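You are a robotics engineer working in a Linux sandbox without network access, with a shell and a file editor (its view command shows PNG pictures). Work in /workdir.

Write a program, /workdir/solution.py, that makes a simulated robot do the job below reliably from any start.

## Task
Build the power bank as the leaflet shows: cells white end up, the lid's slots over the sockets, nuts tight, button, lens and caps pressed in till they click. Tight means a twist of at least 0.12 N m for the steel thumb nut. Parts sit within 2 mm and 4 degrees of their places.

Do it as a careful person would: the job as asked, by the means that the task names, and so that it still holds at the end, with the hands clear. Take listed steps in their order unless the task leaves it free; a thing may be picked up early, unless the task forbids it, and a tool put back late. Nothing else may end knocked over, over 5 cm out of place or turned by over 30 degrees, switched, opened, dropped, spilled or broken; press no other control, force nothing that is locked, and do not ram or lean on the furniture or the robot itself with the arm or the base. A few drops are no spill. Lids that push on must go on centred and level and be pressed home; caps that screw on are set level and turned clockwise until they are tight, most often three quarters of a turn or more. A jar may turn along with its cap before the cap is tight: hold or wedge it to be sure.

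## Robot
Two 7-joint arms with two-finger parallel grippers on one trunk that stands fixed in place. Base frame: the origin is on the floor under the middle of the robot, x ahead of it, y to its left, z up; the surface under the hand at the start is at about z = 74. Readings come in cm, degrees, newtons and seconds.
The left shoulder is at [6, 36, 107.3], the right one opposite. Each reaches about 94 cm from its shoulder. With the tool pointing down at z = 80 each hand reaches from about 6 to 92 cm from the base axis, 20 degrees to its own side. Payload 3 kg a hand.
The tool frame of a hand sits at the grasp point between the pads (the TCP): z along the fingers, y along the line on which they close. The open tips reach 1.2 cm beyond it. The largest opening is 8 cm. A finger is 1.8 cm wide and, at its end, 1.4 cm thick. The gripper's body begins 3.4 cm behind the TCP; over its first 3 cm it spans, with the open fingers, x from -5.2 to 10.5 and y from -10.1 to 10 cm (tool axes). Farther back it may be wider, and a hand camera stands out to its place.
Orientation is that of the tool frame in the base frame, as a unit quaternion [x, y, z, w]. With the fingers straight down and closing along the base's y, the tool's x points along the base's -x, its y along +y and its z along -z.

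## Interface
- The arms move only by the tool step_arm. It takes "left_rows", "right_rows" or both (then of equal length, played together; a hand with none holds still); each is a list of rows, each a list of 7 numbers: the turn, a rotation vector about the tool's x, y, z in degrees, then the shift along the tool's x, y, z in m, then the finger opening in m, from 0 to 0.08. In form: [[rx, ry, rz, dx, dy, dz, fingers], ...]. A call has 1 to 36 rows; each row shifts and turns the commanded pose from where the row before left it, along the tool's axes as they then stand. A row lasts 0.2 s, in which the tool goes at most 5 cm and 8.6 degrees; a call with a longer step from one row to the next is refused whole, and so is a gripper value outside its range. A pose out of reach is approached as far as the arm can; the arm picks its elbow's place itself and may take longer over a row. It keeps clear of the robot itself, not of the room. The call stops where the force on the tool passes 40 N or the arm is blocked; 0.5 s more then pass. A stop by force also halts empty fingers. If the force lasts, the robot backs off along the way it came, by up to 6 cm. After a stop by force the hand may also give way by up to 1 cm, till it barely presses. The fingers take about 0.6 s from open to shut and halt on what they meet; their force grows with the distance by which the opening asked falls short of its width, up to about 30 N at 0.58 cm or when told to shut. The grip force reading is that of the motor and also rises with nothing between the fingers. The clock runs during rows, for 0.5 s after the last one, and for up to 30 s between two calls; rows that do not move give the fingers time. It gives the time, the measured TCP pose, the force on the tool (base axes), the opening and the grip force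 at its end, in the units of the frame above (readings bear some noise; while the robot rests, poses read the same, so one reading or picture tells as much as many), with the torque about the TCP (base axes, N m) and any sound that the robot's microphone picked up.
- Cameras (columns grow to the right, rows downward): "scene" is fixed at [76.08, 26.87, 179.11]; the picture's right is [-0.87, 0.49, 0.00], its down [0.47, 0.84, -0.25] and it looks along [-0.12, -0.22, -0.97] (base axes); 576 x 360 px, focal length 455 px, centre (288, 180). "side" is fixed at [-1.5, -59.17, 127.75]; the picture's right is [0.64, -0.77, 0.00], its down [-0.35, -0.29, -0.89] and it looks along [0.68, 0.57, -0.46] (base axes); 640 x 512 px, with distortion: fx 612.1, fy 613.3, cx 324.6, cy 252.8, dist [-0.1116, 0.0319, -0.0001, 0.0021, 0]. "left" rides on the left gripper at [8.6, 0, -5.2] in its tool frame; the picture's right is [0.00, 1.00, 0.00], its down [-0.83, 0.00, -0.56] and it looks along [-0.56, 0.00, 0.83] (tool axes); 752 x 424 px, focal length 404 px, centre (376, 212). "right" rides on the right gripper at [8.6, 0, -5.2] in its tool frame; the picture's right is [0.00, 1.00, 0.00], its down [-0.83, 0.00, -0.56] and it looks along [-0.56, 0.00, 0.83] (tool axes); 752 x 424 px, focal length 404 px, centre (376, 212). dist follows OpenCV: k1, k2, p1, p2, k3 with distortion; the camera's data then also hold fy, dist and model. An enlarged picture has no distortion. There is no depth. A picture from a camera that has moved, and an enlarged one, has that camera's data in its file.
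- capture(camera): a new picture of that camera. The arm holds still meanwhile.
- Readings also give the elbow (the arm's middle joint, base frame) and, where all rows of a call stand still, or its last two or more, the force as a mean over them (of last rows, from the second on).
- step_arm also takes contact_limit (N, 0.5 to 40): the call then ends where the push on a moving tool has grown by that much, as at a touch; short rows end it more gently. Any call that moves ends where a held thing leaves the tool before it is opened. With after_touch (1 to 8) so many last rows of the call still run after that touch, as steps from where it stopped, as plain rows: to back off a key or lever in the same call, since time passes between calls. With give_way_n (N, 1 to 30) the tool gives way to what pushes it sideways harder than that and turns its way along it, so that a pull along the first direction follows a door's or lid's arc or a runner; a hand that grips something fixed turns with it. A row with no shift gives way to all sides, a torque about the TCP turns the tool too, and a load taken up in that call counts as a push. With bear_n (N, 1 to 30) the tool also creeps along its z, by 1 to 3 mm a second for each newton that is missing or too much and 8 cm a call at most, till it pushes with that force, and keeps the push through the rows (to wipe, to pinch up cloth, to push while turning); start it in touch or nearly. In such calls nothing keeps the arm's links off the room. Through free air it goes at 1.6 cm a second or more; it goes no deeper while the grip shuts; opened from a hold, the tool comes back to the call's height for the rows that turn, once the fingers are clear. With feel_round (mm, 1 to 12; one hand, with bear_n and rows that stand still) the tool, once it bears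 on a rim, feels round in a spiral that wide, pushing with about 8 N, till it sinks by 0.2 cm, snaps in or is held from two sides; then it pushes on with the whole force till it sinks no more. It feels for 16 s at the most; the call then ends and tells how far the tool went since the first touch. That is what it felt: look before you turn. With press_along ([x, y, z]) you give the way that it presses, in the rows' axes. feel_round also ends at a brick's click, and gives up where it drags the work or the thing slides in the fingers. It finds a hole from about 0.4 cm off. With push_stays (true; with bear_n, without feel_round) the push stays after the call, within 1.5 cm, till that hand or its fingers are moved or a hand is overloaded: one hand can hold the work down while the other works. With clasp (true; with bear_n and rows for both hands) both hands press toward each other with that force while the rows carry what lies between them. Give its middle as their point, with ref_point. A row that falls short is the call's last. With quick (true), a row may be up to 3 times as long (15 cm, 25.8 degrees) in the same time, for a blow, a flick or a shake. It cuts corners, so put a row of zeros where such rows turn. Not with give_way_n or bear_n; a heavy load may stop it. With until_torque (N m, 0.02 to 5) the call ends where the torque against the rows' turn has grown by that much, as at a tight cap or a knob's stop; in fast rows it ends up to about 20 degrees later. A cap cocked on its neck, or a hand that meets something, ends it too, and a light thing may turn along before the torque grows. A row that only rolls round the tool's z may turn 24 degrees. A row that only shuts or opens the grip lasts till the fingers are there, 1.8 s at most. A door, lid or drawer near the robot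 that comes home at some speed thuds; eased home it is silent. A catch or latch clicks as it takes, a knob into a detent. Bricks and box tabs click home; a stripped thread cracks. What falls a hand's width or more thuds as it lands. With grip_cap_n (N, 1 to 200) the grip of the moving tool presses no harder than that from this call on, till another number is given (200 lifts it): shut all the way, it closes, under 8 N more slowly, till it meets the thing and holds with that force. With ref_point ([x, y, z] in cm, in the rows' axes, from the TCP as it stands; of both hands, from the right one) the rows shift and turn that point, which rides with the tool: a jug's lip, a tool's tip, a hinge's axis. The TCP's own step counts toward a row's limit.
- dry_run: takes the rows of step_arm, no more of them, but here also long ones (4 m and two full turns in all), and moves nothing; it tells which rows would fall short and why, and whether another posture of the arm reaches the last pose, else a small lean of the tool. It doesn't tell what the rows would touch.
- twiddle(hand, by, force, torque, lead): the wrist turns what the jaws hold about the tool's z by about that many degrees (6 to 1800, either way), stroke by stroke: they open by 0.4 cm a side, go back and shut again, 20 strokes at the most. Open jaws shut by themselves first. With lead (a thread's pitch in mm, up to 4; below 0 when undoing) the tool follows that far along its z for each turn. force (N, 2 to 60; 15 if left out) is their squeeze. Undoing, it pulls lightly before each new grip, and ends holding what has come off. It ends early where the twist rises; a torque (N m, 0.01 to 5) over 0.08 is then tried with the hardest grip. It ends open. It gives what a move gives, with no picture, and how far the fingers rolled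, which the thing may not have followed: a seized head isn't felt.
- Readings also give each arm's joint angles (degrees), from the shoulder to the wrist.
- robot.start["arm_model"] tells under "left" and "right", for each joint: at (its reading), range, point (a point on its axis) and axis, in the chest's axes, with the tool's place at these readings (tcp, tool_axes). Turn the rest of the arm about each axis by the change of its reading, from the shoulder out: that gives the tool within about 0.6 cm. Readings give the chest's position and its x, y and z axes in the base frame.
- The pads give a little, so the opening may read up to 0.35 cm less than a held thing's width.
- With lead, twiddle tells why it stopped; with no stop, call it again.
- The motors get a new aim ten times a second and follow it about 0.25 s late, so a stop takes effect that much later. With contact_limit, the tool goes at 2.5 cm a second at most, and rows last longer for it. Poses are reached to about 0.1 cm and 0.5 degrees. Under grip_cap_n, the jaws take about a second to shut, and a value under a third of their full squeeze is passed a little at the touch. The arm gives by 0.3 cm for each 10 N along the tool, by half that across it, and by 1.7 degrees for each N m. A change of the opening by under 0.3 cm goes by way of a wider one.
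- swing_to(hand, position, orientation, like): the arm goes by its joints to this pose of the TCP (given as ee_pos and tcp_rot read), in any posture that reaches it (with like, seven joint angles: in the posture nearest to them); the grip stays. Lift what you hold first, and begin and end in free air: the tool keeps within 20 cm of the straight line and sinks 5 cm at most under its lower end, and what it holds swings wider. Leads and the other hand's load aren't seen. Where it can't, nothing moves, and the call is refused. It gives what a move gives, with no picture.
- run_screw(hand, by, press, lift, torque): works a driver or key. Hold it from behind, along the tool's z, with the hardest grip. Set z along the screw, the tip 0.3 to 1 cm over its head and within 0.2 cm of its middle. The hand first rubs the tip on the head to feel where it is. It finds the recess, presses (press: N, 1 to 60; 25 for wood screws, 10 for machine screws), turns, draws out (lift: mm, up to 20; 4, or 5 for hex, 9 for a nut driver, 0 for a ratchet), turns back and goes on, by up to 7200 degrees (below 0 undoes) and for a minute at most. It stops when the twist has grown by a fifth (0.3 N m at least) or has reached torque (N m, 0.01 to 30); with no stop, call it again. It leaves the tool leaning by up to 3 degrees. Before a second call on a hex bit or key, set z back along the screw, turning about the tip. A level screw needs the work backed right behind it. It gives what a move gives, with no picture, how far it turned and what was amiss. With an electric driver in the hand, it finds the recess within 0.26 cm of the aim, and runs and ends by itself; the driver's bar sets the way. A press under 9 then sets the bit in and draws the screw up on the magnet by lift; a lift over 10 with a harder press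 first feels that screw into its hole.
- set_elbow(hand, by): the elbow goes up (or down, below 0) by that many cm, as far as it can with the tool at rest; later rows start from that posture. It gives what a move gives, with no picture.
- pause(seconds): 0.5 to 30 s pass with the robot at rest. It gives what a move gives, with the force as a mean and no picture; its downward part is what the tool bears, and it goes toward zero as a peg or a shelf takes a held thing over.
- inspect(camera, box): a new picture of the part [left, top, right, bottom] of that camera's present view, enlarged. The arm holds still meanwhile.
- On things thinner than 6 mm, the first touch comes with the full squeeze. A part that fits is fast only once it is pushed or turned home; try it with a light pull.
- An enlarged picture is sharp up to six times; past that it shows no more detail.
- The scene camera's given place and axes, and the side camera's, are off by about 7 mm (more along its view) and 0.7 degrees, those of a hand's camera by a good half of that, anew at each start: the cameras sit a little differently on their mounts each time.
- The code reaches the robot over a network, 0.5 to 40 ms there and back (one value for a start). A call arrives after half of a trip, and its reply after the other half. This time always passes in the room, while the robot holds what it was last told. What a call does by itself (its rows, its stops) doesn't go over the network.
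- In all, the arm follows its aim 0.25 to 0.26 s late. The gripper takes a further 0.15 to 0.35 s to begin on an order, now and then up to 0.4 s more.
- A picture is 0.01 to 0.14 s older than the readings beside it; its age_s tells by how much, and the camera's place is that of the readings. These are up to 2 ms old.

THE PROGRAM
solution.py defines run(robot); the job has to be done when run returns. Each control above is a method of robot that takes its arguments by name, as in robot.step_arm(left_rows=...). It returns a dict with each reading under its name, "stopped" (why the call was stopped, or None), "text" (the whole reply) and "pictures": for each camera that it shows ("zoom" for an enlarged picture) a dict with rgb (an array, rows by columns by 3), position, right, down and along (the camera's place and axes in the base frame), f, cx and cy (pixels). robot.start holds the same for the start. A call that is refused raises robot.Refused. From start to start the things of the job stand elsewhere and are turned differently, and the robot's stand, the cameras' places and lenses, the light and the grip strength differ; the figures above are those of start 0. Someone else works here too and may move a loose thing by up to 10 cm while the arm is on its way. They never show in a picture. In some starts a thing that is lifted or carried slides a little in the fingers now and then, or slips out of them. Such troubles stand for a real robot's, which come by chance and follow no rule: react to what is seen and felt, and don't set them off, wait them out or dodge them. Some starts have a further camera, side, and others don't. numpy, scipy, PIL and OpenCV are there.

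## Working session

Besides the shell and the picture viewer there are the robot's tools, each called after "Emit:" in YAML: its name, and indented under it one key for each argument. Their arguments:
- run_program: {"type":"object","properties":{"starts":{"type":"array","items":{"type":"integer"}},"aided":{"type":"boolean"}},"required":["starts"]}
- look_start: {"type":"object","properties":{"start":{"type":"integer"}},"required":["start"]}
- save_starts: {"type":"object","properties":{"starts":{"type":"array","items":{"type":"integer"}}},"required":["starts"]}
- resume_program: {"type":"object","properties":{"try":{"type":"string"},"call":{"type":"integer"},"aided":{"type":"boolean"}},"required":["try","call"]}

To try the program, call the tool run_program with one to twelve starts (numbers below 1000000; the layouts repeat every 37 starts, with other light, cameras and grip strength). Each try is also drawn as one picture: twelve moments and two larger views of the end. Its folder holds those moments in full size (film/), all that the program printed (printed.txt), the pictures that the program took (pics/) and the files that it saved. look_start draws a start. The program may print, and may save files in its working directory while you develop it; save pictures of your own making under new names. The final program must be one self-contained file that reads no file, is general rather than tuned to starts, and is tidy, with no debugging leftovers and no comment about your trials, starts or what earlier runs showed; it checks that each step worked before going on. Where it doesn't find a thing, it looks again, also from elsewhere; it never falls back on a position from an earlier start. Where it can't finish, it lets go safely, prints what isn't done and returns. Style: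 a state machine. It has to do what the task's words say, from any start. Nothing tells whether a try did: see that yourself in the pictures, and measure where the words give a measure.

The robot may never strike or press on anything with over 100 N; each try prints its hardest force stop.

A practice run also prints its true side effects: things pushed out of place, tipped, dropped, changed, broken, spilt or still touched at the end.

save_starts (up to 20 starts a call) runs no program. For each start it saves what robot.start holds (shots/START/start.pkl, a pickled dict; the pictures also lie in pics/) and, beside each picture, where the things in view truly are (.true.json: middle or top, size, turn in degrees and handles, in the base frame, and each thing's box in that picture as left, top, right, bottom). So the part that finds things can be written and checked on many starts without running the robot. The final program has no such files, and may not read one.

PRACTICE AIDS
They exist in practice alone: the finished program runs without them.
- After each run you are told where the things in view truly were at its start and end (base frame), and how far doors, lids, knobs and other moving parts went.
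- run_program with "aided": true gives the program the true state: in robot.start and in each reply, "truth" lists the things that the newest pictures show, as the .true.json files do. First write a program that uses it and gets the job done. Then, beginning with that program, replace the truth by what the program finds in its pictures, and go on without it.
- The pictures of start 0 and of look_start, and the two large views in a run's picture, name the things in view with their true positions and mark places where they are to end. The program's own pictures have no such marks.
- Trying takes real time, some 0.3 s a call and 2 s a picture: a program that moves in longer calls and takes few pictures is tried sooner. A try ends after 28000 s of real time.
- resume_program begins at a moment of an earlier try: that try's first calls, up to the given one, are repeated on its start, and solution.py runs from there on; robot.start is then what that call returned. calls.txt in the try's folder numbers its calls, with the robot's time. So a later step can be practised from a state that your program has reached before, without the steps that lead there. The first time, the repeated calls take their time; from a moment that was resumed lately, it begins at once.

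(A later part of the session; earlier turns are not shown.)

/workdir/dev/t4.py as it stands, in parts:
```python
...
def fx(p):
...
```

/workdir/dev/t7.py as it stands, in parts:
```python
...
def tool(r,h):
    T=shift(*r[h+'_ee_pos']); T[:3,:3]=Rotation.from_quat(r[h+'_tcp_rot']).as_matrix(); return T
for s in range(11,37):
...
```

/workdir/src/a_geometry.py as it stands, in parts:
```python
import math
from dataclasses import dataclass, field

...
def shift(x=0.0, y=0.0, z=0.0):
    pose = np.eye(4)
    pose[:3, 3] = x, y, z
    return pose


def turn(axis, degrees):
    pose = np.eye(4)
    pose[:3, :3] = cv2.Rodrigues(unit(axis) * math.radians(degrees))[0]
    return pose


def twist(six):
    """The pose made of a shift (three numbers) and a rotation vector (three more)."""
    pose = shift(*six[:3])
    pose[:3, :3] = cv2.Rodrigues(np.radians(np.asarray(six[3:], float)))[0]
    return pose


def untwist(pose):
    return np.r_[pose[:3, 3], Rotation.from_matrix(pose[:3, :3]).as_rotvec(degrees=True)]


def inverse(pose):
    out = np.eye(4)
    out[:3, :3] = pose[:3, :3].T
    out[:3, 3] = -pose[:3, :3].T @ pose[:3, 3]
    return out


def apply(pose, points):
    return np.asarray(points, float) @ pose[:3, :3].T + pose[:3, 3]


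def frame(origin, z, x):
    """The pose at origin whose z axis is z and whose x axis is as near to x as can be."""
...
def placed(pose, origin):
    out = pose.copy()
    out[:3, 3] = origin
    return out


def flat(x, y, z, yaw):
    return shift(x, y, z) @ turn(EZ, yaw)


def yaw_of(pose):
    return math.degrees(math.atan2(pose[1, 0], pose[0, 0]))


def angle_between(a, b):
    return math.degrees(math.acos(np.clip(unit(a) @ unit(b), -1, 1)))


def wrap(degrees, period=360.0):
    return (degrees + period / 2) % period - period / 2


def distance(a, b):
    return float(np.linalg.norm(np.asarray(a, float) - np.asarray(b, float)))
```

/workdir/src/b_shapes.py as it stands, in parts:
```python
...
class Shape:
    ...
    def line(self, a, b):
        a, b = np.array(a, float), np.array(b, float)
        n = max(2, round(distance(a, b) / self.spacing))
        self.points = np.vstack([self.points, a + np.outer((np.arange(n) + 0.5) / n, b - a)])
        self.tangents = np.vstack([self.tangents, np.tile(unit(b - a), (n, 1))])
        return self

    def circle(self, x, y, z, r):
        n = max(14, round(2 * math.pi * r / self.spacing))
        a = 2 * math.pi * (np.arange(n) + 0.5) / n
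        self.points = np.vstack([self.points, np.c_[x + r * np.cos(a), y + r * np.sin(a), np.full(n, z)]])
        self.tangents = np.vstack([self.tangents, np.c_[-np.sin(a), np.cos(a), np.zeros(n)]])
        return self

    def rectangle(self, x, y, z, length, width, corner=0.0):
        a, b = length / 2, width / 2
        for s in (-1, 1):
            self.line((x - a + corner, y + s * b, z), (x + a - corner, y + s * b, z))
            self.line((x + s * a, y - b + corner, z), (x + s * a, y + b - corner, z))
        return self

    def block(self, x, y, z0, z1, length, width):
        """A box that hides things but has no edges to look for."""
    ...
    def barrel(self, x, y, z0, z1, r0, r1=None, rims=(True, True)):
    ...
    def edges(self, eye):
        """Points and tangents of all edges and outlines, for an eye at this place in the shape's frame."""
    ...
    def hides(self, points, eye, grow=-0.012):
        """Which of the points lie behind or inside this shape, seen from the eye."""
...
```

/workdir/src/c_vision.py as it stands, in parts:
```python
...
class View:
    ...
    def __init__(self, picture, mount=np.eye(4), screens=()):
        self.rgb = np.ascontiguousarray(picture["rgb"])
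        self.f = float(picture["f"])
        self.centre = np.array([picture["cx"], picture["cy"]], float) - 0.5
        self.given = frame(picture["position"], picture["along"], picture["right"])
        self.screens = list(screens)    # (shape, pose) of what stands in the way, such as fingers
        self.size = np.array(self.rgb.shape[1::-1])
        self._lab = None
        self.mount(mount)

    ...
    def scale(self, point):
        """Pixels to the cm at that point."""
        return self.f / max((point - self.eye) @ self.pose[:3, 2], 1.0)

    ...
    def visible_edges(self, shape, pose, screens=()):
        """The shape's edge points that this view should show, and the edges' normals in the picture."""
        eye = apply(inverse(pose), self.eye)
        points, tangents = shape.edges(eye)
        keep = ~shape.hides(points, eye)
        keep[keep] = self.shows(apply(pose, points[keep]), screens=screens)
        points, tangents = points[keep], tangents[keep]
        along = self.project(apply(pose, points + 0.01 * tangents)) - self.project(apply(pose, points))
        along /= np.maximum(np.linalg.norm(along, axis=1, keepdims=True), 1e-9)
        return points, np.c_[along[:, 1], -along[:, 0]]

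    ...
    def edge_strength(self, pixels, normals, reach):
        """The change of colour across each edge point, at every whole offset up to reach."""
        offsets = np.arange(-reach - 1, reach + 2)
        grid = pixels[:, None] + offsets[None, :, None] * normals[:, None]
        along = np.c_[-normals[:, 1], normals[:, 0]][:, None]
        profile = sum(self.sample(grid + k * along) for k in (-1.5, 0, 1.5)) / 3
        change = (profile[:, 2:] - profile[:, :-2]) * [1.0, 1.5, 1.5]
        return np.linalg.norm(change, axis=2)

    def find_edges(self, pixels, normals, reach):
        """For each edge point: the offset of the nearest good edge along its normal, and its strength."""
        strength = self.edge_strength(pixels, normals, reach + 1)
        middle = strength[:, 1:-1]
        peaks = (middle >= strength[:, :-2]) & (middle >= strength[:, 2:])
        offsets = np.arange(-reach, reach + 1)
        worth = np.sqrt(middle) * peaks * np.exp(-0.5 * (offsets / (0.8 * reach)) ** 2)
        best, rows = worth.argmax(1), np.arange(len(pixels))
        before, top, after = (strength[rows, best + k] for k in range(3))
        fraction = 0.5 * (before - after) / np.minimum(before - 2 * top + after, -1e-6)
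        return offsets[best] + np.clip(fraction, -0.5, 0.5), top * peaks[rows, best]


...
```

View /workdir/v/a.png

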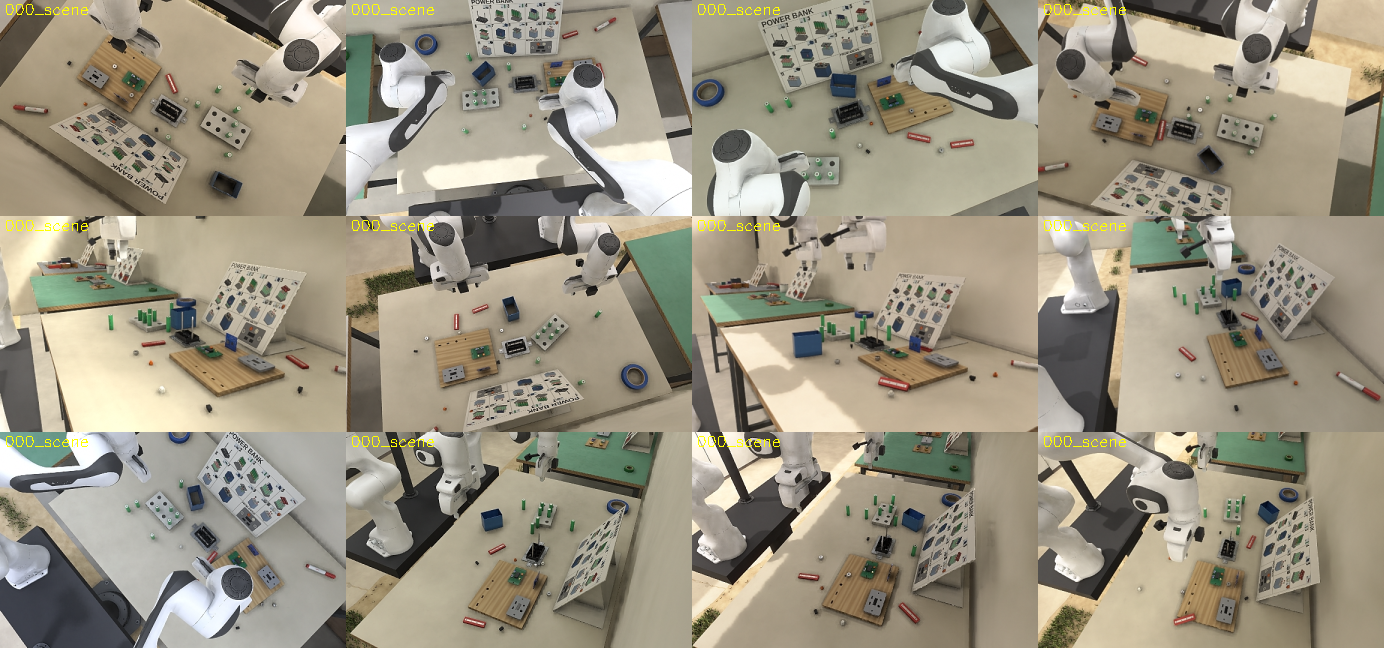

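```bash
cd /workdir; git init -q 2>/dev/null; cat > .gitignore <<'EOF'
runs/
shots/
v/
pics/
start0/
*.pkl
__pycache__
EOF
git mv -k src/c_vision.py src/d_vision.py 2>/dev/null || true; [ -f src/c_vision.py ] && mv src/c_vision.py src/d_vision.py
cat > src/d_vision.py <<'EOF'
# ----------------------------------------------------------------------------------------------
# Pictures, and the fitting of shapes to their edges
# ----------------------------------------------------------------------------------------------

FAINT_EDGE = 1.5                                    # a change of colour (Lab) below this is grain
READING_SPREAD = np.array([0.008] * 3 + [0.035] * 3)    # how far a reading of the tool's pose may be off


class View:
    """A picture of a hand's camera. `mount` is the camera's pose in the tool's frame."""

    def __init__(self, picture, tool, mount, screens=()):
        self.rgb = np.ascontiguousarray(picture["rgb"])
        self.f = float(picture["f"])
        self.centre = np.array([picture["cx"], picture["cy"]], float) - 0.5
        self.size = np.array(self.rgb.shape[1::-1])
        self.tool = tool
        self.screens = list(screens)    # (shape, pose) of what stands in the way, such as the fingers
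        self.set_mount(mount)

    def set_mount(self, mount):
        self.pose = self.tool @ mount
        self.eye = self.pose[:3, 3]

    @cached_property
    def lab(self):
        return cv2.cvtColor(cv2.GaussianBlur(self.rgb.astype(np.float32) / 255, (0, 0), 0.7), cv2.COLOR_RGB2Lab)

    def project(self, points):
        local = (np.asarray(points, float) - self.eye) @ self.pose[:3, :3]
        return self.centre + self.f * local[..., :2] / np.maximum(local[..., 2:], 1e-3)

    def rays(self, pixels):
        xy = (np.asarray(pixels, float) - self.centre) / self.f
        return np.concatenate([xy, np.ones(xy.shape[:-1] + (1,))], -1) @ self.pose[:3, :3].T

    def on_level(self, pixels, z):
        rays = self.rays(pixels)
        return self.eye + rays * (z - self.eye[2]) / np.minimum(rays[..., 2:], -1e-3)

    def scale(self, point):
        """Pixels to the cm at that point."""
        return self.f / max((point - self.eye) @ self.pose[:3, 2], 1.0)

    def shows(self, points, margin=3, screens=()):
        points = np.atleast_2d(points)
        pixels = self.project(points)
        shown = ((pixels > margin) & (pixels < self.size - 1 - margin)).all(1)
        for shape, pose in [*self.screens, *screens]:
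            if shown.any():
                back = inverse(pose)
                shown[shown] = ~shape.hides(apply(back, points[shown]), apply(back, self.eye), 0.04)
        return shown

    def visible_edges(self, shape, pose, screens=()):
        """The shape's edge points that this view should show, and the edges' normals in the picture."""
        eye = apply(inverse(pose), self.eye)
        points, tangents = shape.edges(eye)
        keep = ~shape.hides(points, eye)
        keep[keep] = self.shows(apply(pose, points[keep]), screens=screens)
        points, tangents = points[keep], tangents[keep]
        along = self.project(apply(pose, points + 0.01 * tangents)) - self.project(apply(pose, points))
        along /= np.maximum(np.linalg.norm(along, axis=1, keepdims=True), 1e-9)
        return points, np.c_[along[:, 1], -along[:, 0]]

    def sample(self, pixels, image=None):
        pixels = np.asarray(pixels, np.float32)
        return cv2.remap(self.lab if image is None else image, pixels[..., 0], pixels[..., 1],
                         cv2.INTER_LINEAR, borderMode=cv2.BORDER_REPLICATE)

    def edge_strength(self, pixels, normals, reach):
        """The change of colour across each edge point, at every whole offset up to reach."""
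        offsets = np.arange(-reach - 1, reach + 2)
        grid = pixels[:, None] + offsets[None, :, None] * normals[:, None]
        along = np.c_[-normals[:, 1], normals[:, 0]][:, None]
        profile = sum(self.sample(grid + k * along) for k in (-1.5, 0, 1.5)) / 3
        change = (profile[:, 2:] - profile[:, :-2]) * [1.0, 1.5, 1.5]
        return np.linalg.norm(change, axis=2)

    def find_edges(self, pixels, normals, reach):
        """For each edge point: the offset of the nearest good edge along its normal, and its strength."""
        strength = self.edge_strength(pixels, normals, reach + 1)
        middle = strength[:, 1:-1]
        peaks = (middle >= strength[:, :-2]) & (middle >= strength[:, 2:])
        offsets = np.arange(-reach, reach + 1)
        worth = np.sqrt(middle) * peaks * np.exp(-0.5 * (offsets / (0.8 * reach)) ** 2)
        best, rows = worth.argmax(1), np.arange(len(pixels))
        before, top, after = (strength[rows, best + k] for k in range(3))
        fraction = 0.5 * (before - after) / np.minimum(before - 2 * top + after, -1e-6)
        return offsets[best] + np.clip(fraction, -0.5, 0.5), top * peaks[rows, best]


@dataclass
class Matches:
    """Edge points of a shape paired with the edges of one picture, in linear form."""
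    misses: np.ndarray          # pixels from each picture edge to the shape's edge
    weights: np.ndarray
    by_thing: np.ndarray        # how the misses change with a twist of the shape's pose
    by_camera: np.ndarray       # and with a twist of the camera's
    scale: float


def match_edges(view, shape, pose, reach_cm, screens=()):
    points, normals = view.visible_edges(shape, pose, screens)
    scale = view.scale(pose[:3, 3])
    if not len(points):
        return Matches(np.zeros(0), np.zeros(0), np.zeros((0, 6)), np.zeros((0, 6)), scale)
    offsets, strength = view.find_edges(view.project(apply(pose, points)), normals,
                                        int(np.clip(reach_cm * scale, 2, 60)))
    to_camera = inverse(view.pose) @ pose
    seen = apply(to_camera, points)
    slope = view.f / seen[:, 2:] * np.c_[normals, -(normals * seen[:, :2]).sum(1) / seen[:, 2]]
    own = slope @ to_camera[:3, :3]
    return Matches(-offsets, np.clip((strength - FAINT_EDGE) / (2 * FAINT_EDGE), 0, 1),
                   np.c_[own, np.radians(np.cross(points, own))],
                   -np.c_[slope, np.radians(np.cross(seen, slope))], scale)


def robust_step(matches, columns, prior_offset, prior_spread, reach_cm):
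    """The change of the unknowns that best removes the misses. Each view may also be off by a reading's error."""
    size, count = len(prior_spread), len(matches)
    rows = []
    for k, (match, column) in enumerate(zip(matches, columns)):
        own = np.zeros((len(match.misses), 6 * count))
        own[:, 6 * k:6 * k + 6] = match.by_camera
        rows.append(np.c_[column, own])
    slopes = np.vstack(rows)
    misses = np.concatenate([m.misses for m in matches])
    sure = np.concatenate([m.weights for m in matches])
    width = np.concatenate([np.full(len(m.misses), max(0.8, 0.25 * reach_cm * m.scale)) for m in matches])
    stiffness = np.r_[prior_spread, np.tile(READING_SPREAD, count)] ** -2.0
    offset = np.r_[prior_offset, np.zeros(6 * count)]
    step = np.zeros(len(offset))
    for soften in (3, 2, 1.5, 1, 1, 1):
        weights = sure / (1 + ((misses + slopes @ step) / (soften * width)) ** 2) ** 2 / (1.5 * width) ** 2
        normal = slopes.T @ (slopes * weights[:, None]) + np.diag(stiffness)
        step = np.linalg.solve(normal, -slopes.T @ (weights * misses) - stiffness * offset)
    return step[:size]


def narrowing(reach_cm, finest=0.04):
    while reach_cm > finest:
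        yield reach_cm
        reach_cm *= 0.7
    yield finest


def fit_pose(views, shape, pose, spread, reach_cm, screens=(), prior=None):
    """Moves the pose till the shape's edges lie on the pictures'. `spread` is how far the prior may be off."""
    prior = pose if prior is None else prior
    for reach in narrowing(reach_cm):
        matches = [match_edges(view, shape, pose, reach, screens) for view in views]
        pose = pose @ twist(robust_step(matches, [m.by_thing for m in matches], untwist(inverse(prior) @ pose),
                                        np.asarray(spread, float), reach))
    return pose


def support(views, shape, pose, screens=(), within_cm=0.03):
    """The share of the shape's visible edges that the pictures bear out."""
    matches = [match_edges(view, shape, pose, 2 * within_cm, screens) for view in views]
    hits = [m.weights * (np.abs(m.misses) < max(1.2, within_cm * m.scale)) for m in matches]
    return float(np.concatenate(hits).sum() / max(sum(map(len, hits)), 20))


def fit_mount(views, finger_views, shape, pose, spread, mount, reach_cm):
    """Fits a camera's mount and a shape's pose together. Finger views are (view, the fingers' shape)."""
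    first_pose, first_mount = pose, mount
    for reach in narrowing(reach_cm):
        for view in [*views, *(view for view, _ in finger_views)]:
            view.set_mount(mount)
        of_shape = [match_edges(view, shape, pose, reach) for view in views]
        of_fingers = [match_edges(view, fingers, view.tool, reach / 2) for view, fingers in finger_views]
        columns = [np.c_[m.by_thing, m.by_camera] for m in of_shape]
        columns += [np.c_[0 * m.by_thing, m.by_camera] for m in of_fingers]
        offset = np.r_[untwist(inverse(first_pose) @ pose), untwist(inverse(first_mount) @ mount)]
        step = robust_step(of_shape + of_fingers, columns, offset, np.r_[spread, [0.5] * 6], reach)
        pose, mount = pose @ twist(step[:6]), mount @ twist(step[6:])
    for view in [*views, *(view for view, _ in finger_views)]:
        view.set_mount(mount)
    return pose, mount


EOF
sed -i 's/^from dataclasses import dataclass, field/from dataclasses import dataclass, field\nfrom functools import cached_property/' src/a_geometry.py
cat > dev/dv.py <<'EOF'
import glob,pickle,sys,os,time,json
_src=''.join(open(f).read() for f in sorted(glob.glob('/workdir/src/*.py')))
open('/tmp/_src.py','w').write(_src)
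exec(compile(_src,'/tmp/_src.py','exec'))
np.set_printoptions(precision=3,suppress=True,linewidth=160)
def load(f): return pickle.load(open(f,'rb'))
def toolof(r,h):
    T=shift(*r[h+'_ee_pos']); T[:3,:3]=Rotation.from_quat(r[h+'_tcp_rot']).as_matrix(); return T
NOM=twist([8.645,0,-5.24,-26.82,-26.82,87.1])
def oldview(f,m=None):
    p=load(f); g=frame(p['position'],p['along'],p['right'])
    return View(p,g@inverse(NOM),NOM if m is None else NOM@twist(m))
def overlay(view,items,scale=1,gain=1.0,own=True):
    im=np.clip(255*(view.rgb[:,:,::-1]/255.)**(1/gain),0,255).astype(np.uint8)
    im=cv2.resize(im,None,fx=scale,fy=scale,interpolation=cv2.INTER_CUBIC)
    for k,(shape,pose) in enumerate(items):
        others=[it for j,it in enumerate(items) if j!=k] if own else []
        pts,n=view.visible_edges(shape,pose,others)
        for p in view.project(apply(pose,pts)):
            q=((p+0.5)*scale-0.5)*16
            cv2.circle(im,(int(q[0]),int(q[1])),14,[(0,255,255),(255,0,255),(255,255,0)][k%3],-1,cv2.LINE_AA,4)
    return im
def grid(ims,cols,out='/workdir/v/a.png',rot=False,scale=1):
    ims=list(ims)
    if rot: ims=[i[::-1,::-1] for i in ims]
    h=max(i.shape[0] for i in ims); w=max(i.shape[1] for i in ims)
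    ims=[np.pad(i,((0,h-i.shape[0]),(0,w-i.shape[1]),(0,0))) for i in ims]
    while len(ims)%cols: ims.append(np.zeros_like(ims[0]))
    im=np.vstack([np.hstack(ims[i:i+cols]) for i in range(0,len(ims),cols)])
    if scale!=1: im=cv2.resize(im,None,fx=scale,fy=scale,interpolation=cv2.INTER_AREA)
    cv2.imwrite(out,im)
def label(im,t,org=(4,14)):
    im=np.ascontiguousarray(im); cv2.putText(im,str(t),org,0,0.5,(0,0,0),3); cv2.putText(im,str(t),org,0,0.5,(0,255,255),1); return im
def dimfit(groups,p0,reaches,fixed=(),sig=0.15):
    """groups: list of (views, build(p)->(shape,pose), screens). Fits the numbers in p on edges."""
    names=[k for k in p0 if k not in fixed]; p=dict(p0)
    for reach in reaches:
        ms=[];cols=[]
        for views,build,screens in groups:
            shape,pose=build(p)
            alt=[build({**p,k:p[k]+1e-4}) for k in names]
            for v in views:
                eye=apply(inverse(pose),v.eye); P,T=shape.edges(eye)
                keep=~shape.hides(P,eye); keep[keep]=v.shows(apply(pose,P[keep]),screens=screens)
                pts,n=v.visible_edges(shape,pose,screens); m=match_edges(v,shape,pose,reach,screens)
                base=(v.project(apply(pose,P[keep]))*n).sum(1); J=[]
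                for s,po in alt:
                    Q,_=s.edges(apply(inverse(po),v.eye))
                    J.append(((v.project(apply(po,Q[keep]))*n).sum(1)-base)/1e-4 if len(Q)==len(P) else 0*base)
                ms.append(m); cols.append(np.array(J).T.reshape(len(base),len(names)))
        sp=np.array([2. if k.rstrip('0123456789') in('x','y','z','yaw','tx','ty') else sig for k in names])
        st=robust_step(ms,cols,np.zeros(len(names)),sp,reach)
        for k,d in zip(names,st): p[k]+=float(d)
    print('median px',[round(float(np.median(np.abs(m.misses[m.weights>.5]))),2) for m in ms if (m.weights>.5).any()][:16]); print({k:round(v,3) for k,v in p.items() if k in names})
    return p
EOF
cat > dev/t6.py <<'EOF'
from dv import *
R='/workdir/runs/010_start0/'
exec(open('t4.py').read().split("m=np.load('m0.npy')")[1].split("p=dict")[0])
p0={'x': 69, 'y': 5., 'yaw': -90.0, 'ph': 0.6, 'PL': 12.374, 'PW': 8.776, 'el': 2.182, 'ew': 2.36, 'eh': 0.3, 'bx': 7.405, 'bh': 0.6, 'br': 0.457, 'sh': 10.1, 'st': 10.35, 'sr': 0.249, 'sr2': 0.101, 'ry': 1.645, 'f': 0.962, 'wh': 2.68, 'RL': 8.45, 'RW': 2.176, 'fz': 1.15, 'stl': 8.2, 'stw': 0.721, 'cx': 5.321, 'ch': 1.08, 'cl': 0.921, 'cw': 3.976, 'dy': 3.531, 'dl': 5.974}
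def V(n,h,m): 
    r=load(R+n+'_r.pkl'); v=View(load(R+n+'.pkl'),toolof(r,h),m); v.w=r[h+'_width']; return v
M={};VS={}
for h in('right','left'):
    vs=[V(f'c{h}{k}',h,NOM) for k in range(14)]
    s,pose=fx(p0); t=time.time()
    pose,m=fit_mount(vs,[],s,pose,[1,1,.3,.3,.3,3],NOM,0.8)
    print(h,untwist(pose),untwist(inverse(NOM)@m),m[:3,3],support(vs,s,pose),time.time()-t)
    M[h]=m;VS[h]=vs
p=dimfit([(VS['right']+VS['left'],fx,())],p0,[.1,.08,.06,.04,.04])
for h in M:
    s,pose=fx(p); pose,m=fit_mount(VS[h],[],s,pose,[1,1,.3,.3,.3,3],M[h],0.1); M[h]=m
    print(h,untwist(pose),untwist(inverse(NOM)@m),m[:3,3],support(VS[h],s,pose))
    print(np.array([untwist(inverse(pose)@fit_pose([v],s,pose,[1]*6,.06)) for v in VS[h]]).std(0))
pickle.dump(M,open('M1.pkl','wb'))
def fg(v):
    def b(p):
        s=Shape(0.0813); w=v.w
        for a in(-1,1):
            s.line((p['hx'],a*(w/2+p['t1']),-.4),(p['hx'],a*(w/2+p['t1']),.8))
            s.line((p['hx'],a*(w/2+p['t2']),-.4),(p['hx'],a*(w/2+p['t2']),.8))
            s.line((p['hx'],a*(w/2+.1),p['z0']),(p['hx'],a*(w/2+.9),p['z0']))
            s.line((p['tx'],a*(w/2+.1),p['z1']),(p['tx'],a*(w/2+1.25),p['z1']))
        return s,v.tool@shift(0,p['y'],0)
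    return b
ims=[]
for h in M:
    vs=[V(f'f{h}{n}',h,M[h]) for n in('8_0','8_1','4_0','0.5_0')]
    q=dimfit([([v],fg(v),()) for v in vs],dict(hx=.88,t1=.95,t2=1.4,z0=-.55,z1=1.1,tx=.7,y=0.),[.1,.08,.06,.04,.03,.03],fixed=['tx'])
    ims+=[overlay(v,[fg(v)(q)],gain=1.5) for v in (vs[0],vs[3])]
grid(ims,2)
EOF
cd dev; python3 t6.py
```

```text
right [ 68.999   5.009  73.92    0.008   0.037 -90.064] [-0.313 -0.077  0.22   0.177  0.154 -0.209] [ 8.585 -0.313 -5.015] 0.8161870131067629 1.6209321022033691
left [ 69.005   5.002  73.929   0.014   0.025 -90.024] [-0.204 -0.196 -0.175 -0.023 -0.2    0.04 ] [ 8.906 -0.204 -5.275] 0.8286414456843433 1.3830535411834717
median px [0.36, 0.45, 0.98, 0.46, 0.44, 0.79, 0.55, 0.83, 0.69, 0.53, 0.43, 0.42, 0.27, 0.44, 0.22, 0.54]
{'x': 69.007, 'y': 5.001, 'yaw': -90.049, 'ph': 0.511, 'PL': 12.376, 'PW': 8.778, 'el': 2.184, 'ew': 2.354, 'eh': 0.231, 'bx': 7.405, 'bh': 0.523, 'br': 0.458, 'sh': 10.042, 'st': 10.271, 'sr': 0.248, 'sr2': 0.103, 'ry': 1.646, 'f': 0.667, 'wh': 2.592, 'RL': 8.452, 'RW': 2.177, 'fz': 1.076, 'stl': 8.197, 'stw': 0.716, 'cx': 5.324, 'ch': 0.985, 'cl': 0.922, 'cw': 3.965, 'dy': 3.53, 'dl': 5.97}
right [ 68.999   5.01   74.007   0.009   0.038 -90.056] [-0.313 -0.073  0.205  0.181  0.157 -0.217] [ 8.59  -0.313 -5.029] 0.8330501628285922
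[0.017 0.02  0.016 0.055 0.052 0.054]
left [ 69.006   5.002  74.017   0.012   0.026 -90.029] [-0.203 -0.192 -0.19  -0.017 -0.202  0.043] [ 8.91  -0.203 -5.289] 0.8473109855397046
[0.017 0.016 0.017 0.057 0.05  0.042]
median px [0.63, 0.72, 0.48, 0.47]
{'hx': 0.87, 't1': 0.946, 't2': 1.438, 'z0': -0.504, 'z1': 1.151, 'y': 0.007}
median px [1.27, 2.29, 0.49, 0.65]
{'hx': 0.871, 't1': 0.95, 't2': 1.429, 'z0': -0.514, 'z1': 1.142, 'y': 0.008}
```

```bash
cd /workdir; cat > src/c_models.py <<'EOF'
# ----------------------------------------------------------------------------------------------
# The kit's dimensions. A part's frame has x along its length and z up, as it sits in the power bank.
# The base's frame stands on the table, with x to the robot's right and y away from it.
# ----------------------------------------------------------------------------------------------

TABLE = 74.0
STUD_X, STUD_TOP = 3.8, 10.27
ROW_Y, CELL_PITCH, POCKET_TOP = 1.65, 2.1, 2.6
FINGER_HALF_WIDTH, FINGER_THICKNESS, FINGER_TIP = 0.87, 1.43, 1.2


def base_shape():
    shape = Shape(0.27).box(0, 0, 0, 0.51, 12.38, 8.78, foot=False).block(0, 0, 0.5, 0.9, 9.6, 6.0)
    for s in (-1, 1):
        shape.box(s * 7.28, 0, 0, 0.23, 2.18, 2.355, foot=False).barrel(s * 7.405, 0, 0.23, 0.52, 0.458, rims=(0, 1))
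        shape.box(s * 5.324, 0, 0.51, 0.985, 0.922, 3.965, foot=False)
        shape.box(0, s * 3.53, 0.51, 0.985, 5.97, 0.922, foot=False)
        shape.barrel(s * STUD_X, 0, 1.0, 10.04, 0.248, rims=(0, 0))
        shape.barrel(s * STUD_X, 0, 10.04, STUD_TOP, 0.248, 0.103, rims=(0, 1))
        shape.rectangle(0, s * 1.646, 2.592, 8.452, 2.177).rectangle(0, s * 1.646, 1.076, 8.197, 0.716)
        for k in (-1, 1):
            shape.block(0, s * 1.646 + k * 1.04, 0.9, 2.592, 8.452, 0.1)
        for k in range(-2, 3):
            shape.block(k * 2.088, s * 1.646, 0.9, 2.592, 0.1, 2.177)
    return shape


def finger_edges(opening):
    """The edges of a hand's own fingers that face its camera, in the tool's frame."""
    shape = Shape(0.08)
    for s in (-1, 1):
        pad = opening / 2
        for y in (pad + 0.948, pad + FINGER_THICKNESS):
            shape.line((FINGER_HALF_WIDTH, s * y, -0.4), (FINGER_HALF_WIDTH, s * y, 0.8))
        shape.line((FINGER_HALF_WIDTH, s * (pad + 0.1), -0.51), (FINGER_HALF_WIDTH, s * (pad + 0.9), -0.51))
        shape.line((0.7, s * (pad + 0.1), 1.146), (0.7, s * (pad + 1.25), 1.146))
    return shape


def finger_solids(opening):
    shape = Shape()
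    for s in (-1, 1):
        shape.block(0, s * (opening / 2 + 0.68), -0.6, 1.1, 1.76, 1.54)
        shape.block(0, s * (opening / 2 + 1.2), -3.4, -0.5, 2.1, 2.6)
    return shape


EOF
cat > dev/t7.py <<'EOF'
from dv import *
R='/workdir/runs/010_start0/'
M=load('M1.pkl')
def V(n,h,m): 
    r=load(R+n+'_r.pkl'); v=View(load(R+n+'.pkl'),toolof(r,h),m); v.w=r[h+'_width']; return v
s=base_shape()
#0(0,56,26,0,0),1(0,56,27,11,0),2(0,56,27,-11,0),3(0,56,27,0,7),4(0,35,32,0,0),5(0,72,26,0,0),6(90,56,26,0,0),7(90,40,30,8,0),8(90,78,26,-8,0),9(160,60,26,0,0),10(175,80,26,5,0),11(45,56,22,0,0),12(-45,56,27,0,0),13(-65,70,27,0,0)
for sub,fs in [(range(14),['8_0','8_1','4_0','0.5_0']),([0,6,9],['4_0']),([0,6,12],['4_0']),([1,2,6,9],['4_0']),([1,4,6,10,12],['4_0']),([1,4,6,10,12],[]),([0,6],['4_0','0.5_0']),([0],['4_0'])]:
  for h in M:
    vs=[V(f'c{h}{k}',h,NOM) for k in sub]; fv=[V(f'f{h}{n}',h,NOM) for n in fs]
    pose,m=fit_mount(vs,[(v,finger_edges(v.w)) for v in fv],s,flat(69.2,4.8,74,-91),[1,1,.3,.3,.3,3],NOM,0.8)
    print(list(sub)[:6],fs,h,untwist(inverse(flat(69.003,5.005,74.01,-90.04))@pose),untwist(inverse(M[h])@m))
EOF
cd dev; python3 t7.py
```

```text
[0, 1, 2, 3, 4, 5] ['8_0', '8_1', '4_0', '0.5_0'] right [-0.005 -0.004  0.002 -0.019  0.031 -0.005] [-0.006  0.002 -0.005  0.     0.01  -0.008]
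[0, 1, 2, 3, 4, 5] ['8_0', '8_1', '4_0', '0.5_0'] left [ 0.005  0.002  0.002 -0.011  0.023  0.035] [-0.008 -0.002  0.003  0.002  0.013 -0.021]
[0, 6, 9] ['4_0'] right [-0.003  0.004  0.004 -0.034  0.015  0.058] [-0.013 -0.002 -0.013  0.013  0.033 -0.062]
[0, 6, 9] ['4_0'] left [-0.003  0.01  -0.004  0.003  0.04   0.051] [-0.016  0.006  0.014  0.03   0.035 -0.053]
[0, 6, 12] ['4_0'] right [-0.021  0.001  0.005 -0.024  0.039  0.149] [-0.025  0.001 -0.009  0.001  0.086 -0.096]
[0, 6, 12] ['4_0'] left [ 0.195  0.087  0.032  0.222 -0.376 -0.003] [-0.047 -0.048  0.056 -0.382  0.22  -0.066]
[1, 2, 6, 9] ['4_0'] right [-0.005 -0.012  0.006 -0.056  0.024 -0.063] [ 0.011 -0.003 -0.011 -0.014 -0.008  0.065]
[1, 2, 6, 9] ['4_0'] left [ 0.008  0.012 -0.004 -0.007  0.012  0.051] [-0.012  0.001  0.014  0.007  0.032 -0.045]
[1, 4, 6, 10, 12] ['4_0'] right [-0.01  -0.002  0.006 -0.018  0.042  0.035] [-0.012  0.002 -0.01   0.004  0.049  0.001]
[1, 4, 6, 10, 12] ['4_0'] left [-0.002  0.008  0.003  0.008  0.037  0.028] [-0.013  0.005  0.013  0.019  0.006 -0.025]
[1, 4, 6, 10, 12] [] right [-0.01   0.    -0.003 -0.017  0.038  0.035] [-0.006 -0.004  0.     0.001  0.039 -0.003]
[1, 4, 6, 10, 12] [] left [-0.002  0.     0.048  0.01   0.031  0.055] [-0.02   0.021 -0.028  0.004  0.018 -0.048]
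[0, 6] ['4_0', '0.5_0'] right [-0.018  0.005  0.004 -0.048  0.085  0.028] [-0.015 -0.002 -0.012 -0.007  0.057  0.003]
[0, 6] ['4_0', '0.5_0'] left [ 0.018  0.014 -0.009 -0.003 -0.002  0.031] [-0.009  0.002  0.013 -0.004 -0.008 -0.055]
[0] ['4_0'] right [ 0.029  0.036  0.012  0.013  0.041 -0.117] [ 0.016 -0.01  -0.008 -0.077 -0.099  0.1  ]
[0] ['4_0'] left [ 0.016 -0.021 -0.035 -0.152  0.023  0.065] [-0.006  0.023  0.013  0.114 -0.023 -0.026]
```

```bash
cd /workdir/dev; python3 -c "
from dv import *
r=load('/workdir/shots/0/start.pkl')
for h in('left','right'):
    print(h)
    m=r['arm_model'][h]
    for k,v in m.items():
        if isinstance(v,list) and isinstance(v[0],dict):
            for j in v: print('  ',j)
        else: print(' ',k,v)
print([k for k in r])
"; grep -h -i -m3 "allow" ../runs/*/printed.txt | head; grep -h -i "dry" ../runs/*/printed.txt ../dev/e*.py | head
```

```text
left
  at [3.18, -25.73, 2.76, 146.71, 1.4, 59.0, 4.95]
  range [[-164.0, 164.0], [-99.0, 99.0], [-164.0, 164.0], [6.0, 174.0], [-164.0, 164.0], [-33.0, 179.0], [-209.0, 119.0]]
  point [[6.0, 36.0, 0.0], [6.0, 36.0, 0.0], [-7.7, 36.76, 28.47], [-0.31, 35.95, 32.04], [36.7, 32.55, 19.34], [36.7, 32.55, 19.34], [45.47, 31.79, 8.64]]
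  axis [[0.0, 0.0, -1.0], [0.0555, 0.9985, 0.0], [0.4334, -0.0241, -0.9009], [0.0987, 0.9949, 0.0209], [-0.854, 0.0739, 0.515], [0.0863, 0.9963, 0.0], [-0.0001, 0.0, 1.0]]
  slides [False, False, False, False, False, False, False]
  tcp [45.47, 31.79, -1.36]
  tool_axes [[-1.0, 0.0, -0.0001], [0.0, 1.0, 0.0], [0.0001, 0.0, -1.0]]
right
  at [15.5, -0.46, 7.88, 117.64, 0.07, 62.81, 23.35]
  range [[-164.0, 164.0], [-99.0, 99.0], [-164.0, 164.0], [6.0, 174.0], [-164.0, 164.0], [-33.0, 179.0], [-209.0, 119.0]]
  point [[6.0, -36.0, 0.0], [6.0, -36.0, 0.0], [5.76, -36.07, 31.6], [13.33, -32.79, 31.66], [48.15, -17.76, 21.46], [48.15, -17.76, 21.46], [56.23, -14.27, 10.76]]
  axis [[0.0, 0.0, 1.0], [-0.2672, 0.9637, 0.0], [-0.0077, -0.0021, 1.0], [-0.3967, 0.9179, -0.0011], [0.8167, 0.3524, -0.4569], [-0.3962, 0.9182, 0.0], [0.0001, 0.0, -1.0]]
  slides [False, False, False, False, False, False, False]
  tcp [56.23, -14.27, 0.76]
  tool_axes [[-1.0, 0.0001, -0.0001], [0.0001, 1.0, 0.0], [0.0001, 0.0, -1.0]]
['stopped', 'text', 'time_s', 'left_ee_pos', 'left_tcp_rot', 'left_ft_force', 'left_ft_torque', 'left_width', 'left_gripper_force', 'left_joint angles', 'left_elbow', 'right_ee_pos', 'right_tcp_rot', 'right_ft_force', 'right_ft_torque', 'right_width', 'right_gripper_force', 'right_joint angles', 'right_elbow', 'chest position', 'chest axes', 'pictures', 'arm_model']
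right joints allow a turn about the tool's z of: [80.0, -270.0]
{'stopped': None, 'time_s': 2.5, 'left_ee_pos': [45.47, 31.81, 105.93], 'left_tcp_rot': [0.0, 1.0, 0.0, 0.0], 'left_ft_force': [-0.6, -0.4, -0.7], 'left_ft_torque': [0.04, 0.01, -0.02], 'left_width': 8.03, 'left_gripper_force': 0.0, 'left_joint angles': [3.2, -25.7, 2.8, 146.7, 1.4, 59.0, 5.0], 'left_elbow': [-0.26, 36.04, 139.66], 'right_ee_pos': [72.01, -0.12, 106.1], 'right_tcp_rot': [0.001, 0.976, 0.0, 0.218], 'right_ft_force': [-0.2, 0.7, -0.8], 'right_ft_torque': [0.0, -0.01, 0.0], 'right_width': 8.01, 'right_gripper_force': 0.2, 'right_joint angles': [25.1, 26.5, 6.4, 90.3, -22.4, 43.4, 44.0], 'right_elbow': [25.11, -26.08, 131.84], "right joints allow a turn about the tool's z of": [80.0, -270.0], 'chest position': [-0.02, -0.0, 107.29], 'chest axes': [[1.0, 0.0, 0.0], [0.0, 1.0, 0.0], [0.0, 0.0, 1.0]], 'truth': [{'name': 'lithium cell', 'centre': [56.5, 39.7, 77.2], 'size': [1.8, 1.8, 6.5], 'yaw': 61.0, 'tilt': 0, 'foot_top_z': [74.0, 80.5]}, {'name': 'lithium cell', 'centre': [51.1, 18.5, 77.6], 'size': [1.8, 1.8, 6.5], 'yaw': -53.0, 'tilt': 0, 'foot_top_z': [74.4, 80.9]}, {'name': 'lithium cell', 'centre': [50.4, 14.1, 77.6], 'size': [1.8, 1.8, 6.5], 'yaw': -6.0, 'tilt': 0, 'foot_top_z': [74.4, 80.9]}, {'name': 'lithium cell', 'centre': [49.6, 9.8, 77.6], 'size': [1.8, 1.8, 6.5], 'yaw': 41.0, 'tilt': 0, 'foot_top_z': [74.4, 80.9]}, {'name': 'lithium cell', 'centre': [69.9, 34.7, 77.2], 'size': [1.8, 1.8, 6.5], 'yaw': 99.0, 'tilt': 0, 'foot_top_z': [74.0, 80.5]}, {'name': 'lithium cell', 'centre': [69.1, 23.9, 77.2], 'size': [1.8, 1.8, 6.5], 'yaw': -16.0, 'tilt': 0, 'foot_top_z': [74.0, 80.5]}, {'name': 'lithium cell', 'centre': [55.1, 13.3, 77.6], 'size': [1.8, 1.8, 6.5], 'yaw': -178.0, 'tilt': 0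, 'foot_top_z': [74.4, 80.9]}, {'name': 'lithium cell', 'centre': [58.2, 2.9, 77.2], 'size': [1.8, 1.8, 6.5], 'yaw': -129.0, 'tilt': 0, 'foot_top_z': [74.0, 80.5]}, {'name': 'upright charging board', 'centre': [76.2, -12.0, 77.4], 'size': [5.8, 0.8, 6.0], 'yaw': -90.0, 'tilt': 3, 'foot_top_z': [74.4, 80.4]}, {'name': 'contact bar', 'centre': [60.7, -37.9, 74.4], 'size': [8.5, 2.2, 0.9], 'yaw': 8.0, 'tilt': 0, 'foot_top_z': [74.0, 74.9]}, {'name': 'contact bar', 'centre': [81.7, -18.2, 74.4], 'size': [8.5, 2.2, 0.9], 'yaw': 103.0, 'tilt': 0, 'foot_top_z': [74.0, 74.9]}, {'name': 'socket board', 'centre': [67.5, -12.0, 76.7], 'size': [8.8, 5.0, 0.9], 'yaw': -90.0, 'tilt': 0, 'foot_top_z': [76.2, 77.1]}, {'name': 'aluminium sleeve', 'centre': [77.5, 24.6, 77.9], 'size': [9.6, 6.0, 7.8], 'yaw': -53.0, 'tilt': 0, 'foot_top_z': [74.0, 81.8]}, {'name': 'power bank lid', 'centre': [74.5, -26.0, 76.5], 'size': [9.6, 6.0, 0.7], 'yaw': -90.0, 'tilt': 0, 'foot_top_z': [76.2, 76.9]}, {'name': 'steel thumb nut', 'centre': [62.9, 18.7, 74.6], 'size': [1.8, 1.8, 1.3], 'yaw': 131.0, 'tilt': 0, 'foot_top_z': [74.0, 75.3]}, {'name': 'steel thumb nut', 'centre': [39.2, -23.0, 74.6], 'size': [1.8, 1.8, 1.3], 'yaw': -148.0, 'tilt': 0, 'foot_top_z': [74.0, 75.3]}]}
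left joints allow a turn about the tool's z of: [150.0, -170.0]
right joints allow a turn about the tool's z of: [80.0, -240.0]
right joints allow a turn about the tool's z of: [80.0, -240.0]
```

```bash
cd /workdir; cat > src/e_robot.py <<'EOF'
# ----------------------------------------------------------------------------------------------
# The robot's hands
# ----------------------------------------------------------------------------------------------

DOWN = frame((0, 0, 0), -EZ, -EX)
MAX_ROWS, MAX_OPENING = 36, 8.0
TRAVEL_HEIGHT = TABLE + 22


def leaning(direction):
    """The least turn that takes straight down to this direction."""
    return turn(np.cross(-EZ, direction), angle_between(-EZ, direction))


def pointing(origin, direction=-EZ, yaw=0.0):
    """The tool pose with the fingers along direction. At yaw 0 the camera is on the robot's side."""
    return placed(leaning(direction) @ turn(EZ, yaw) @ DOWN, origin)


def tipped(heading, degrees):
    """Straight down, tipped by so many degrees toward a heading."""
    return (turn(EZ, heading) @ turn(EY, -degrees))[:3, :3] @ -EZ


def tool_yaw(pose):
    return yaw_of(inverse(leaning(pose[:3, 2])) @ pose @ inverse(DOWN))


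def row_between(a, b, opening):
    step = untwist(inverse(a) @ b)
    return [*map(float, step[3:]), *map(float, step[:3] / 100), float(np.clip(opening, 0, MAX_OPENING)) / 100]


class Hand:
    def __init__(self, rig, name):
        self.rig, self.name = rig, name
        self.side = 1 if name == "left" else -1
        self.shoulder = np.array([6.0, 36.0 * self.side, 107.3])
        self.read(rig.robot.start)
        picture = rig.robot.start["pictures"][name]
        self.mount = twist([8.645, 0, -5.24, -26.82, -26.82, 87.1])     # the camera's design place, until calibrated
        self.lens = {key: picture[key] for key in ("f", "cx", "cy")}
        self.picture_size = np.array(picture["rgb"].shape[1::-1])
        self.aim, self.opening = self.pose, min(self.width, MAX_OPENING)

    def read(self, reply):
        self.pose = shift(*reply[f"{self.name}_ee_pos"])
        self.pose[:3, :3] = Rotation.from_quat(reply[f"{self.name}_tcp_rot"]).as_matrix()
        self.width = reply[f"{self.name}_width"]
        self.force = np.array(reply.get(f"{self.name}_mean force", reply[f"{self.name}_ft_force"]), float)

    def heading(self, point):
        return math.degrees(math.atan2(point[1] - self.shoulder[1], point[0] - self.shoulder[0]))

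    def roll(self, pose):
        """How far the wrist is rolled from the middle of its range at this pose."""
        return wrap(tool_yaw(pose) - self.heading(pose[:3, 3]) + 45 * self.side)

    def stretch(self, pose):
        """How far the wrist is from the shoulder at this pose."""
        to_flange = pose[:3, 3] - 20.8 * pose[:3, 2] - self.shoulder
        along = to_flange @ pose[:3, 2]
        return math.hypot(along, np.linalg.norm(to_flange - along * pose[:3, 2]) - 8.8)

    def line(self, start, goal, pace=4.8, degrees=8.0):
        """Poses along a straight way, with the wrist rolling inside its range."""
        yaws = [self.roll(p) + self.heading(p[:3, 3]) - 45 * self.side for p in (start, goal)]
        if abs(wrap(yaws[1] - yaws[0])) < 15:
            yaws[1] = yaws[0] + wrap(yaws[1] - yaws[0])
        leans = [untwist(leaning(p[:3, 2]))[3:] for p in (start, goal)]
        swing = abs(yaws[1] - yaws[0]) + distance(*leans)
        count = max(1, math.ceil(distance(start[:3, 3], goal[:3, 3]) / pace - 1e-6), math.ceil(swing / degrees))
        return [placed(twist([0, 0, 0, *(leans[0] + t * (leans[1] - leans[0]))])
                       @ turn(EZ, yaws[0] + t * (yaws[1] - yaws[0])) @ DOWN,
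                       start[:3, 3] + t * (goal[:3, 3] - start[:3, 3])) for t in np.arange(1, count + 1) / count]

    def way(self, *goals, **pace):
        poses = [self.aim]
        for goal in goals:
            poses += self.line(poses[-1], goal, **pace)
        return poses[1:]

    def move(self, *goals, opening=None, rest=1, pace=4.8, **options):
        """Goes through the goals and rests some rows. Returns why it was stopped, or None."""
        if opening is not None:
            self.opening = opening
        poses = self.way(*goals, pace=pace)
        return self.rig.play({self: poses + [poses[-1] if poses else self.aim] * rest}, **options)

    def can_go(self, *goals):
        poses = [self.aim, *self.way(*goals, pace=40, degrees=45)]
        rows = [row_between(a, b, self.opening) for a, b in zip(poses, poses[1:])]
        return self.rig.robot.dry_run(**{f"{self.name}_rows": rows})

    def seeing(self, target, away, direction=-EZ, yaw=0.0):
        """The tool pose from which the camera looks at the target from so far away."""
        camera = pointing((0, 0, 0), direction, yaw) @ self.mount
        return pointing(np.asarray(target) - away * camera[:3, 2] - camera[:3, 3], direction, yaw)

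    def picture(self, box=None):
        if box is None:
            picture = self.rig.call("capture", camera=self.name)["pictures"][self.name]
        else:
            picture = self.rig.call("inspect", camera=self.name, box=[int(b) for b in box])["pictures"]["zoom"]
        return View(picture, self.pose, self.mount, [(finger_solids(self.width), self.pose)])

    def zoom(self, points, margin_cm=0.0):
        """A picture enlarged so that it just holds the points."""
        seen = apply(inverse(self.pose @ self.mount), np.atleast_2d(points))
        pixels = [self.lens["cx"], self.lens["cy"]] + self.lens["f"] * seen[:, :2] / np.maximum(seen[:, 2:], 1)
        half = np.ptp(pixels, axis=0) / 2 + margin_cm * self.lens["f"] / max(seen[:, 2].mean(), 1)
        half = np.clip((half / self.picture_size).max(), 1 / 12, 1 / 2) * self.picture_size
        middle = np.clip((pixels.min(0) + pixels.max(0)) / 2, half, self.picture_size - half)
        return self.picture(np.r_[middle - half, middle + half])


class Rig:
    def __init__(self, robot):
        self.robot = robot
        self.reply = robot.start
        self.left, self.right = self.hands = [Hand(self, "left"), Hand(self, "right")]

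    def other(self, hand):
        return self.right if hand is self.left else self.left

    def call(self, control, **arguments):
        self.reply = getattr(self.robot, control)(**arguments)
        for hand in self.hands:
            hand.read(self.reply)
        return self.reply

    def play(self, ways, **options):
        """Plays a list of poses for one hand or for both. Returns why it was stopped, or None."""
        count = max(map(len, ways.values()))
        for first in range(0, count, MAX_ROWS):
            rows = {}
            for hand, way in ways.items():
                poses = [hand.aim] + (way + way[-1:] * (count - len(way)))[first:first + MAX_ROWS]
                rows[f"{hand.name}_rows"] = [row_between(a, b, hand.opening) for a, b in zip(poses, poses[1:])]
                hand.aim = poses[-1]
            stopped = self.call("step_arm", **rows, **options)["stopped"]
            if stopped or "bear_n" in options or "give_way_n" in options:
                for hand in ways:
                    hand.aim = hand.pose
            if stopped:
                return stopped
        return None


EOF
cat > dev/xl.py <<'EOF'
# ---- development helpers (not part of the solution) ----
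import pickle,time
np.set_printoptions(precision=3,suppress=True,linewidth=170)
def keep(name,obj):
    def slim(o):
        if isinstance(o,View):
            return dict(view=1,png=cv2.imencode('.png',o.rgb)[1].tobytes(),f=o.f,cx=o.centre[0]+.5,cy=o.centre[1]+.5,tool=o.tool,mount=inverse(o.tool)@o.pose,width=getattr(o,'width',None))
        if isinstance(o,dict): return {k:slim(v) for k,v in o.items()}
        if isinstance(o,(list,tuple)): return [slim(v) for v in o]
        return o
    pickle.dump(slim(obj),open(name+'.pkl','wb'))
_pic=Hand.picture
def _picture(self,box=None):
    v=_pic(self,box); v.width=self.width; return v
Hand.picture=_picture
def said(rig):
    skip=('left_','right_','chest','time_s','truth','left joints','right joints')
    return ' | '.join(l for l in rig.reply['text'].split('\n') if l and not l.startswith(skip))
EOF
cat >> dev/dv.py <<'EOF'
def got(f):
    def fat(o):
        if isinstance(o,dict) and o.get('view')==1:
            v=View(dict(o,rgb=cv2.imdecode(np.frombuffer(o['png'],np.uint8),1)),o['tool'],o['mount'],[(finger_solids(o['width']),o['tool'])]); v.width=o['width']; return v
        if isinstance(o,dict): return {k:fat(v) for k,v in o.items()}
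        if isinstance(o,list): return [fat(v) for v in o]
        return o
    return fat(load(f))
def bgr(v,gain=1.0): return overlay(v,[],gain=gain)
EOF
cat > dev/mk <<'EOF'
#!/bin/bash
cd /workdir; cat src/*.py dev/xl.py "$@" > solution.py; python3 -m py_compile solution.py && wc -l solution.py
EOF
chmod +x dev/mk
cat > dev/e7.py <<'EOF'
def run(robot):
    rig=Rig(robot); out=[]
    def station(h,x,y,z=120):
        return h.seeing((x,y,TABLE),z-TABLE,tipped(0,34.3),180)
    for h in rig.hands: h.opening=8
    for x,ys in((50,(20,-30)),(78,(14,-26))):
        ways={h:h.way(placed(h.aim,np.r_[h.aim[:2,3],max(h.aim[2,3],110)]),station(h,x,y)) for h,y in zip(rig.hands,ys)}
        for h,y in zip(rig.hands,ys): print(h.can_go(station(h,x,y)))
        print(rig.play({h:w+w[-1:]*2 for h,w in ways.items()}),said(rig))
        for h in rig.hands:
            print(h.name,untwist(inverse(h.aim)@h.pose),h.roll(h.pose),h.stretch(h.pose),rig.reply[h.name+'_joint angles'])
            for i in range(2):
                for j in range(2): out.append(h.picture([i*376,j*212,i*376+376,j*212+212]))
    print(rig.right.can_go(pointing((95,-30,76))))
    print(rig.right.can_go(pointing((60,-30,76),yaw=-125)))
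    keep('survey',dict(views=out,truth=rig.reply.get('truth')))
EOF
dev/mk dev/e7.py
```

```text
599 solution.py
```

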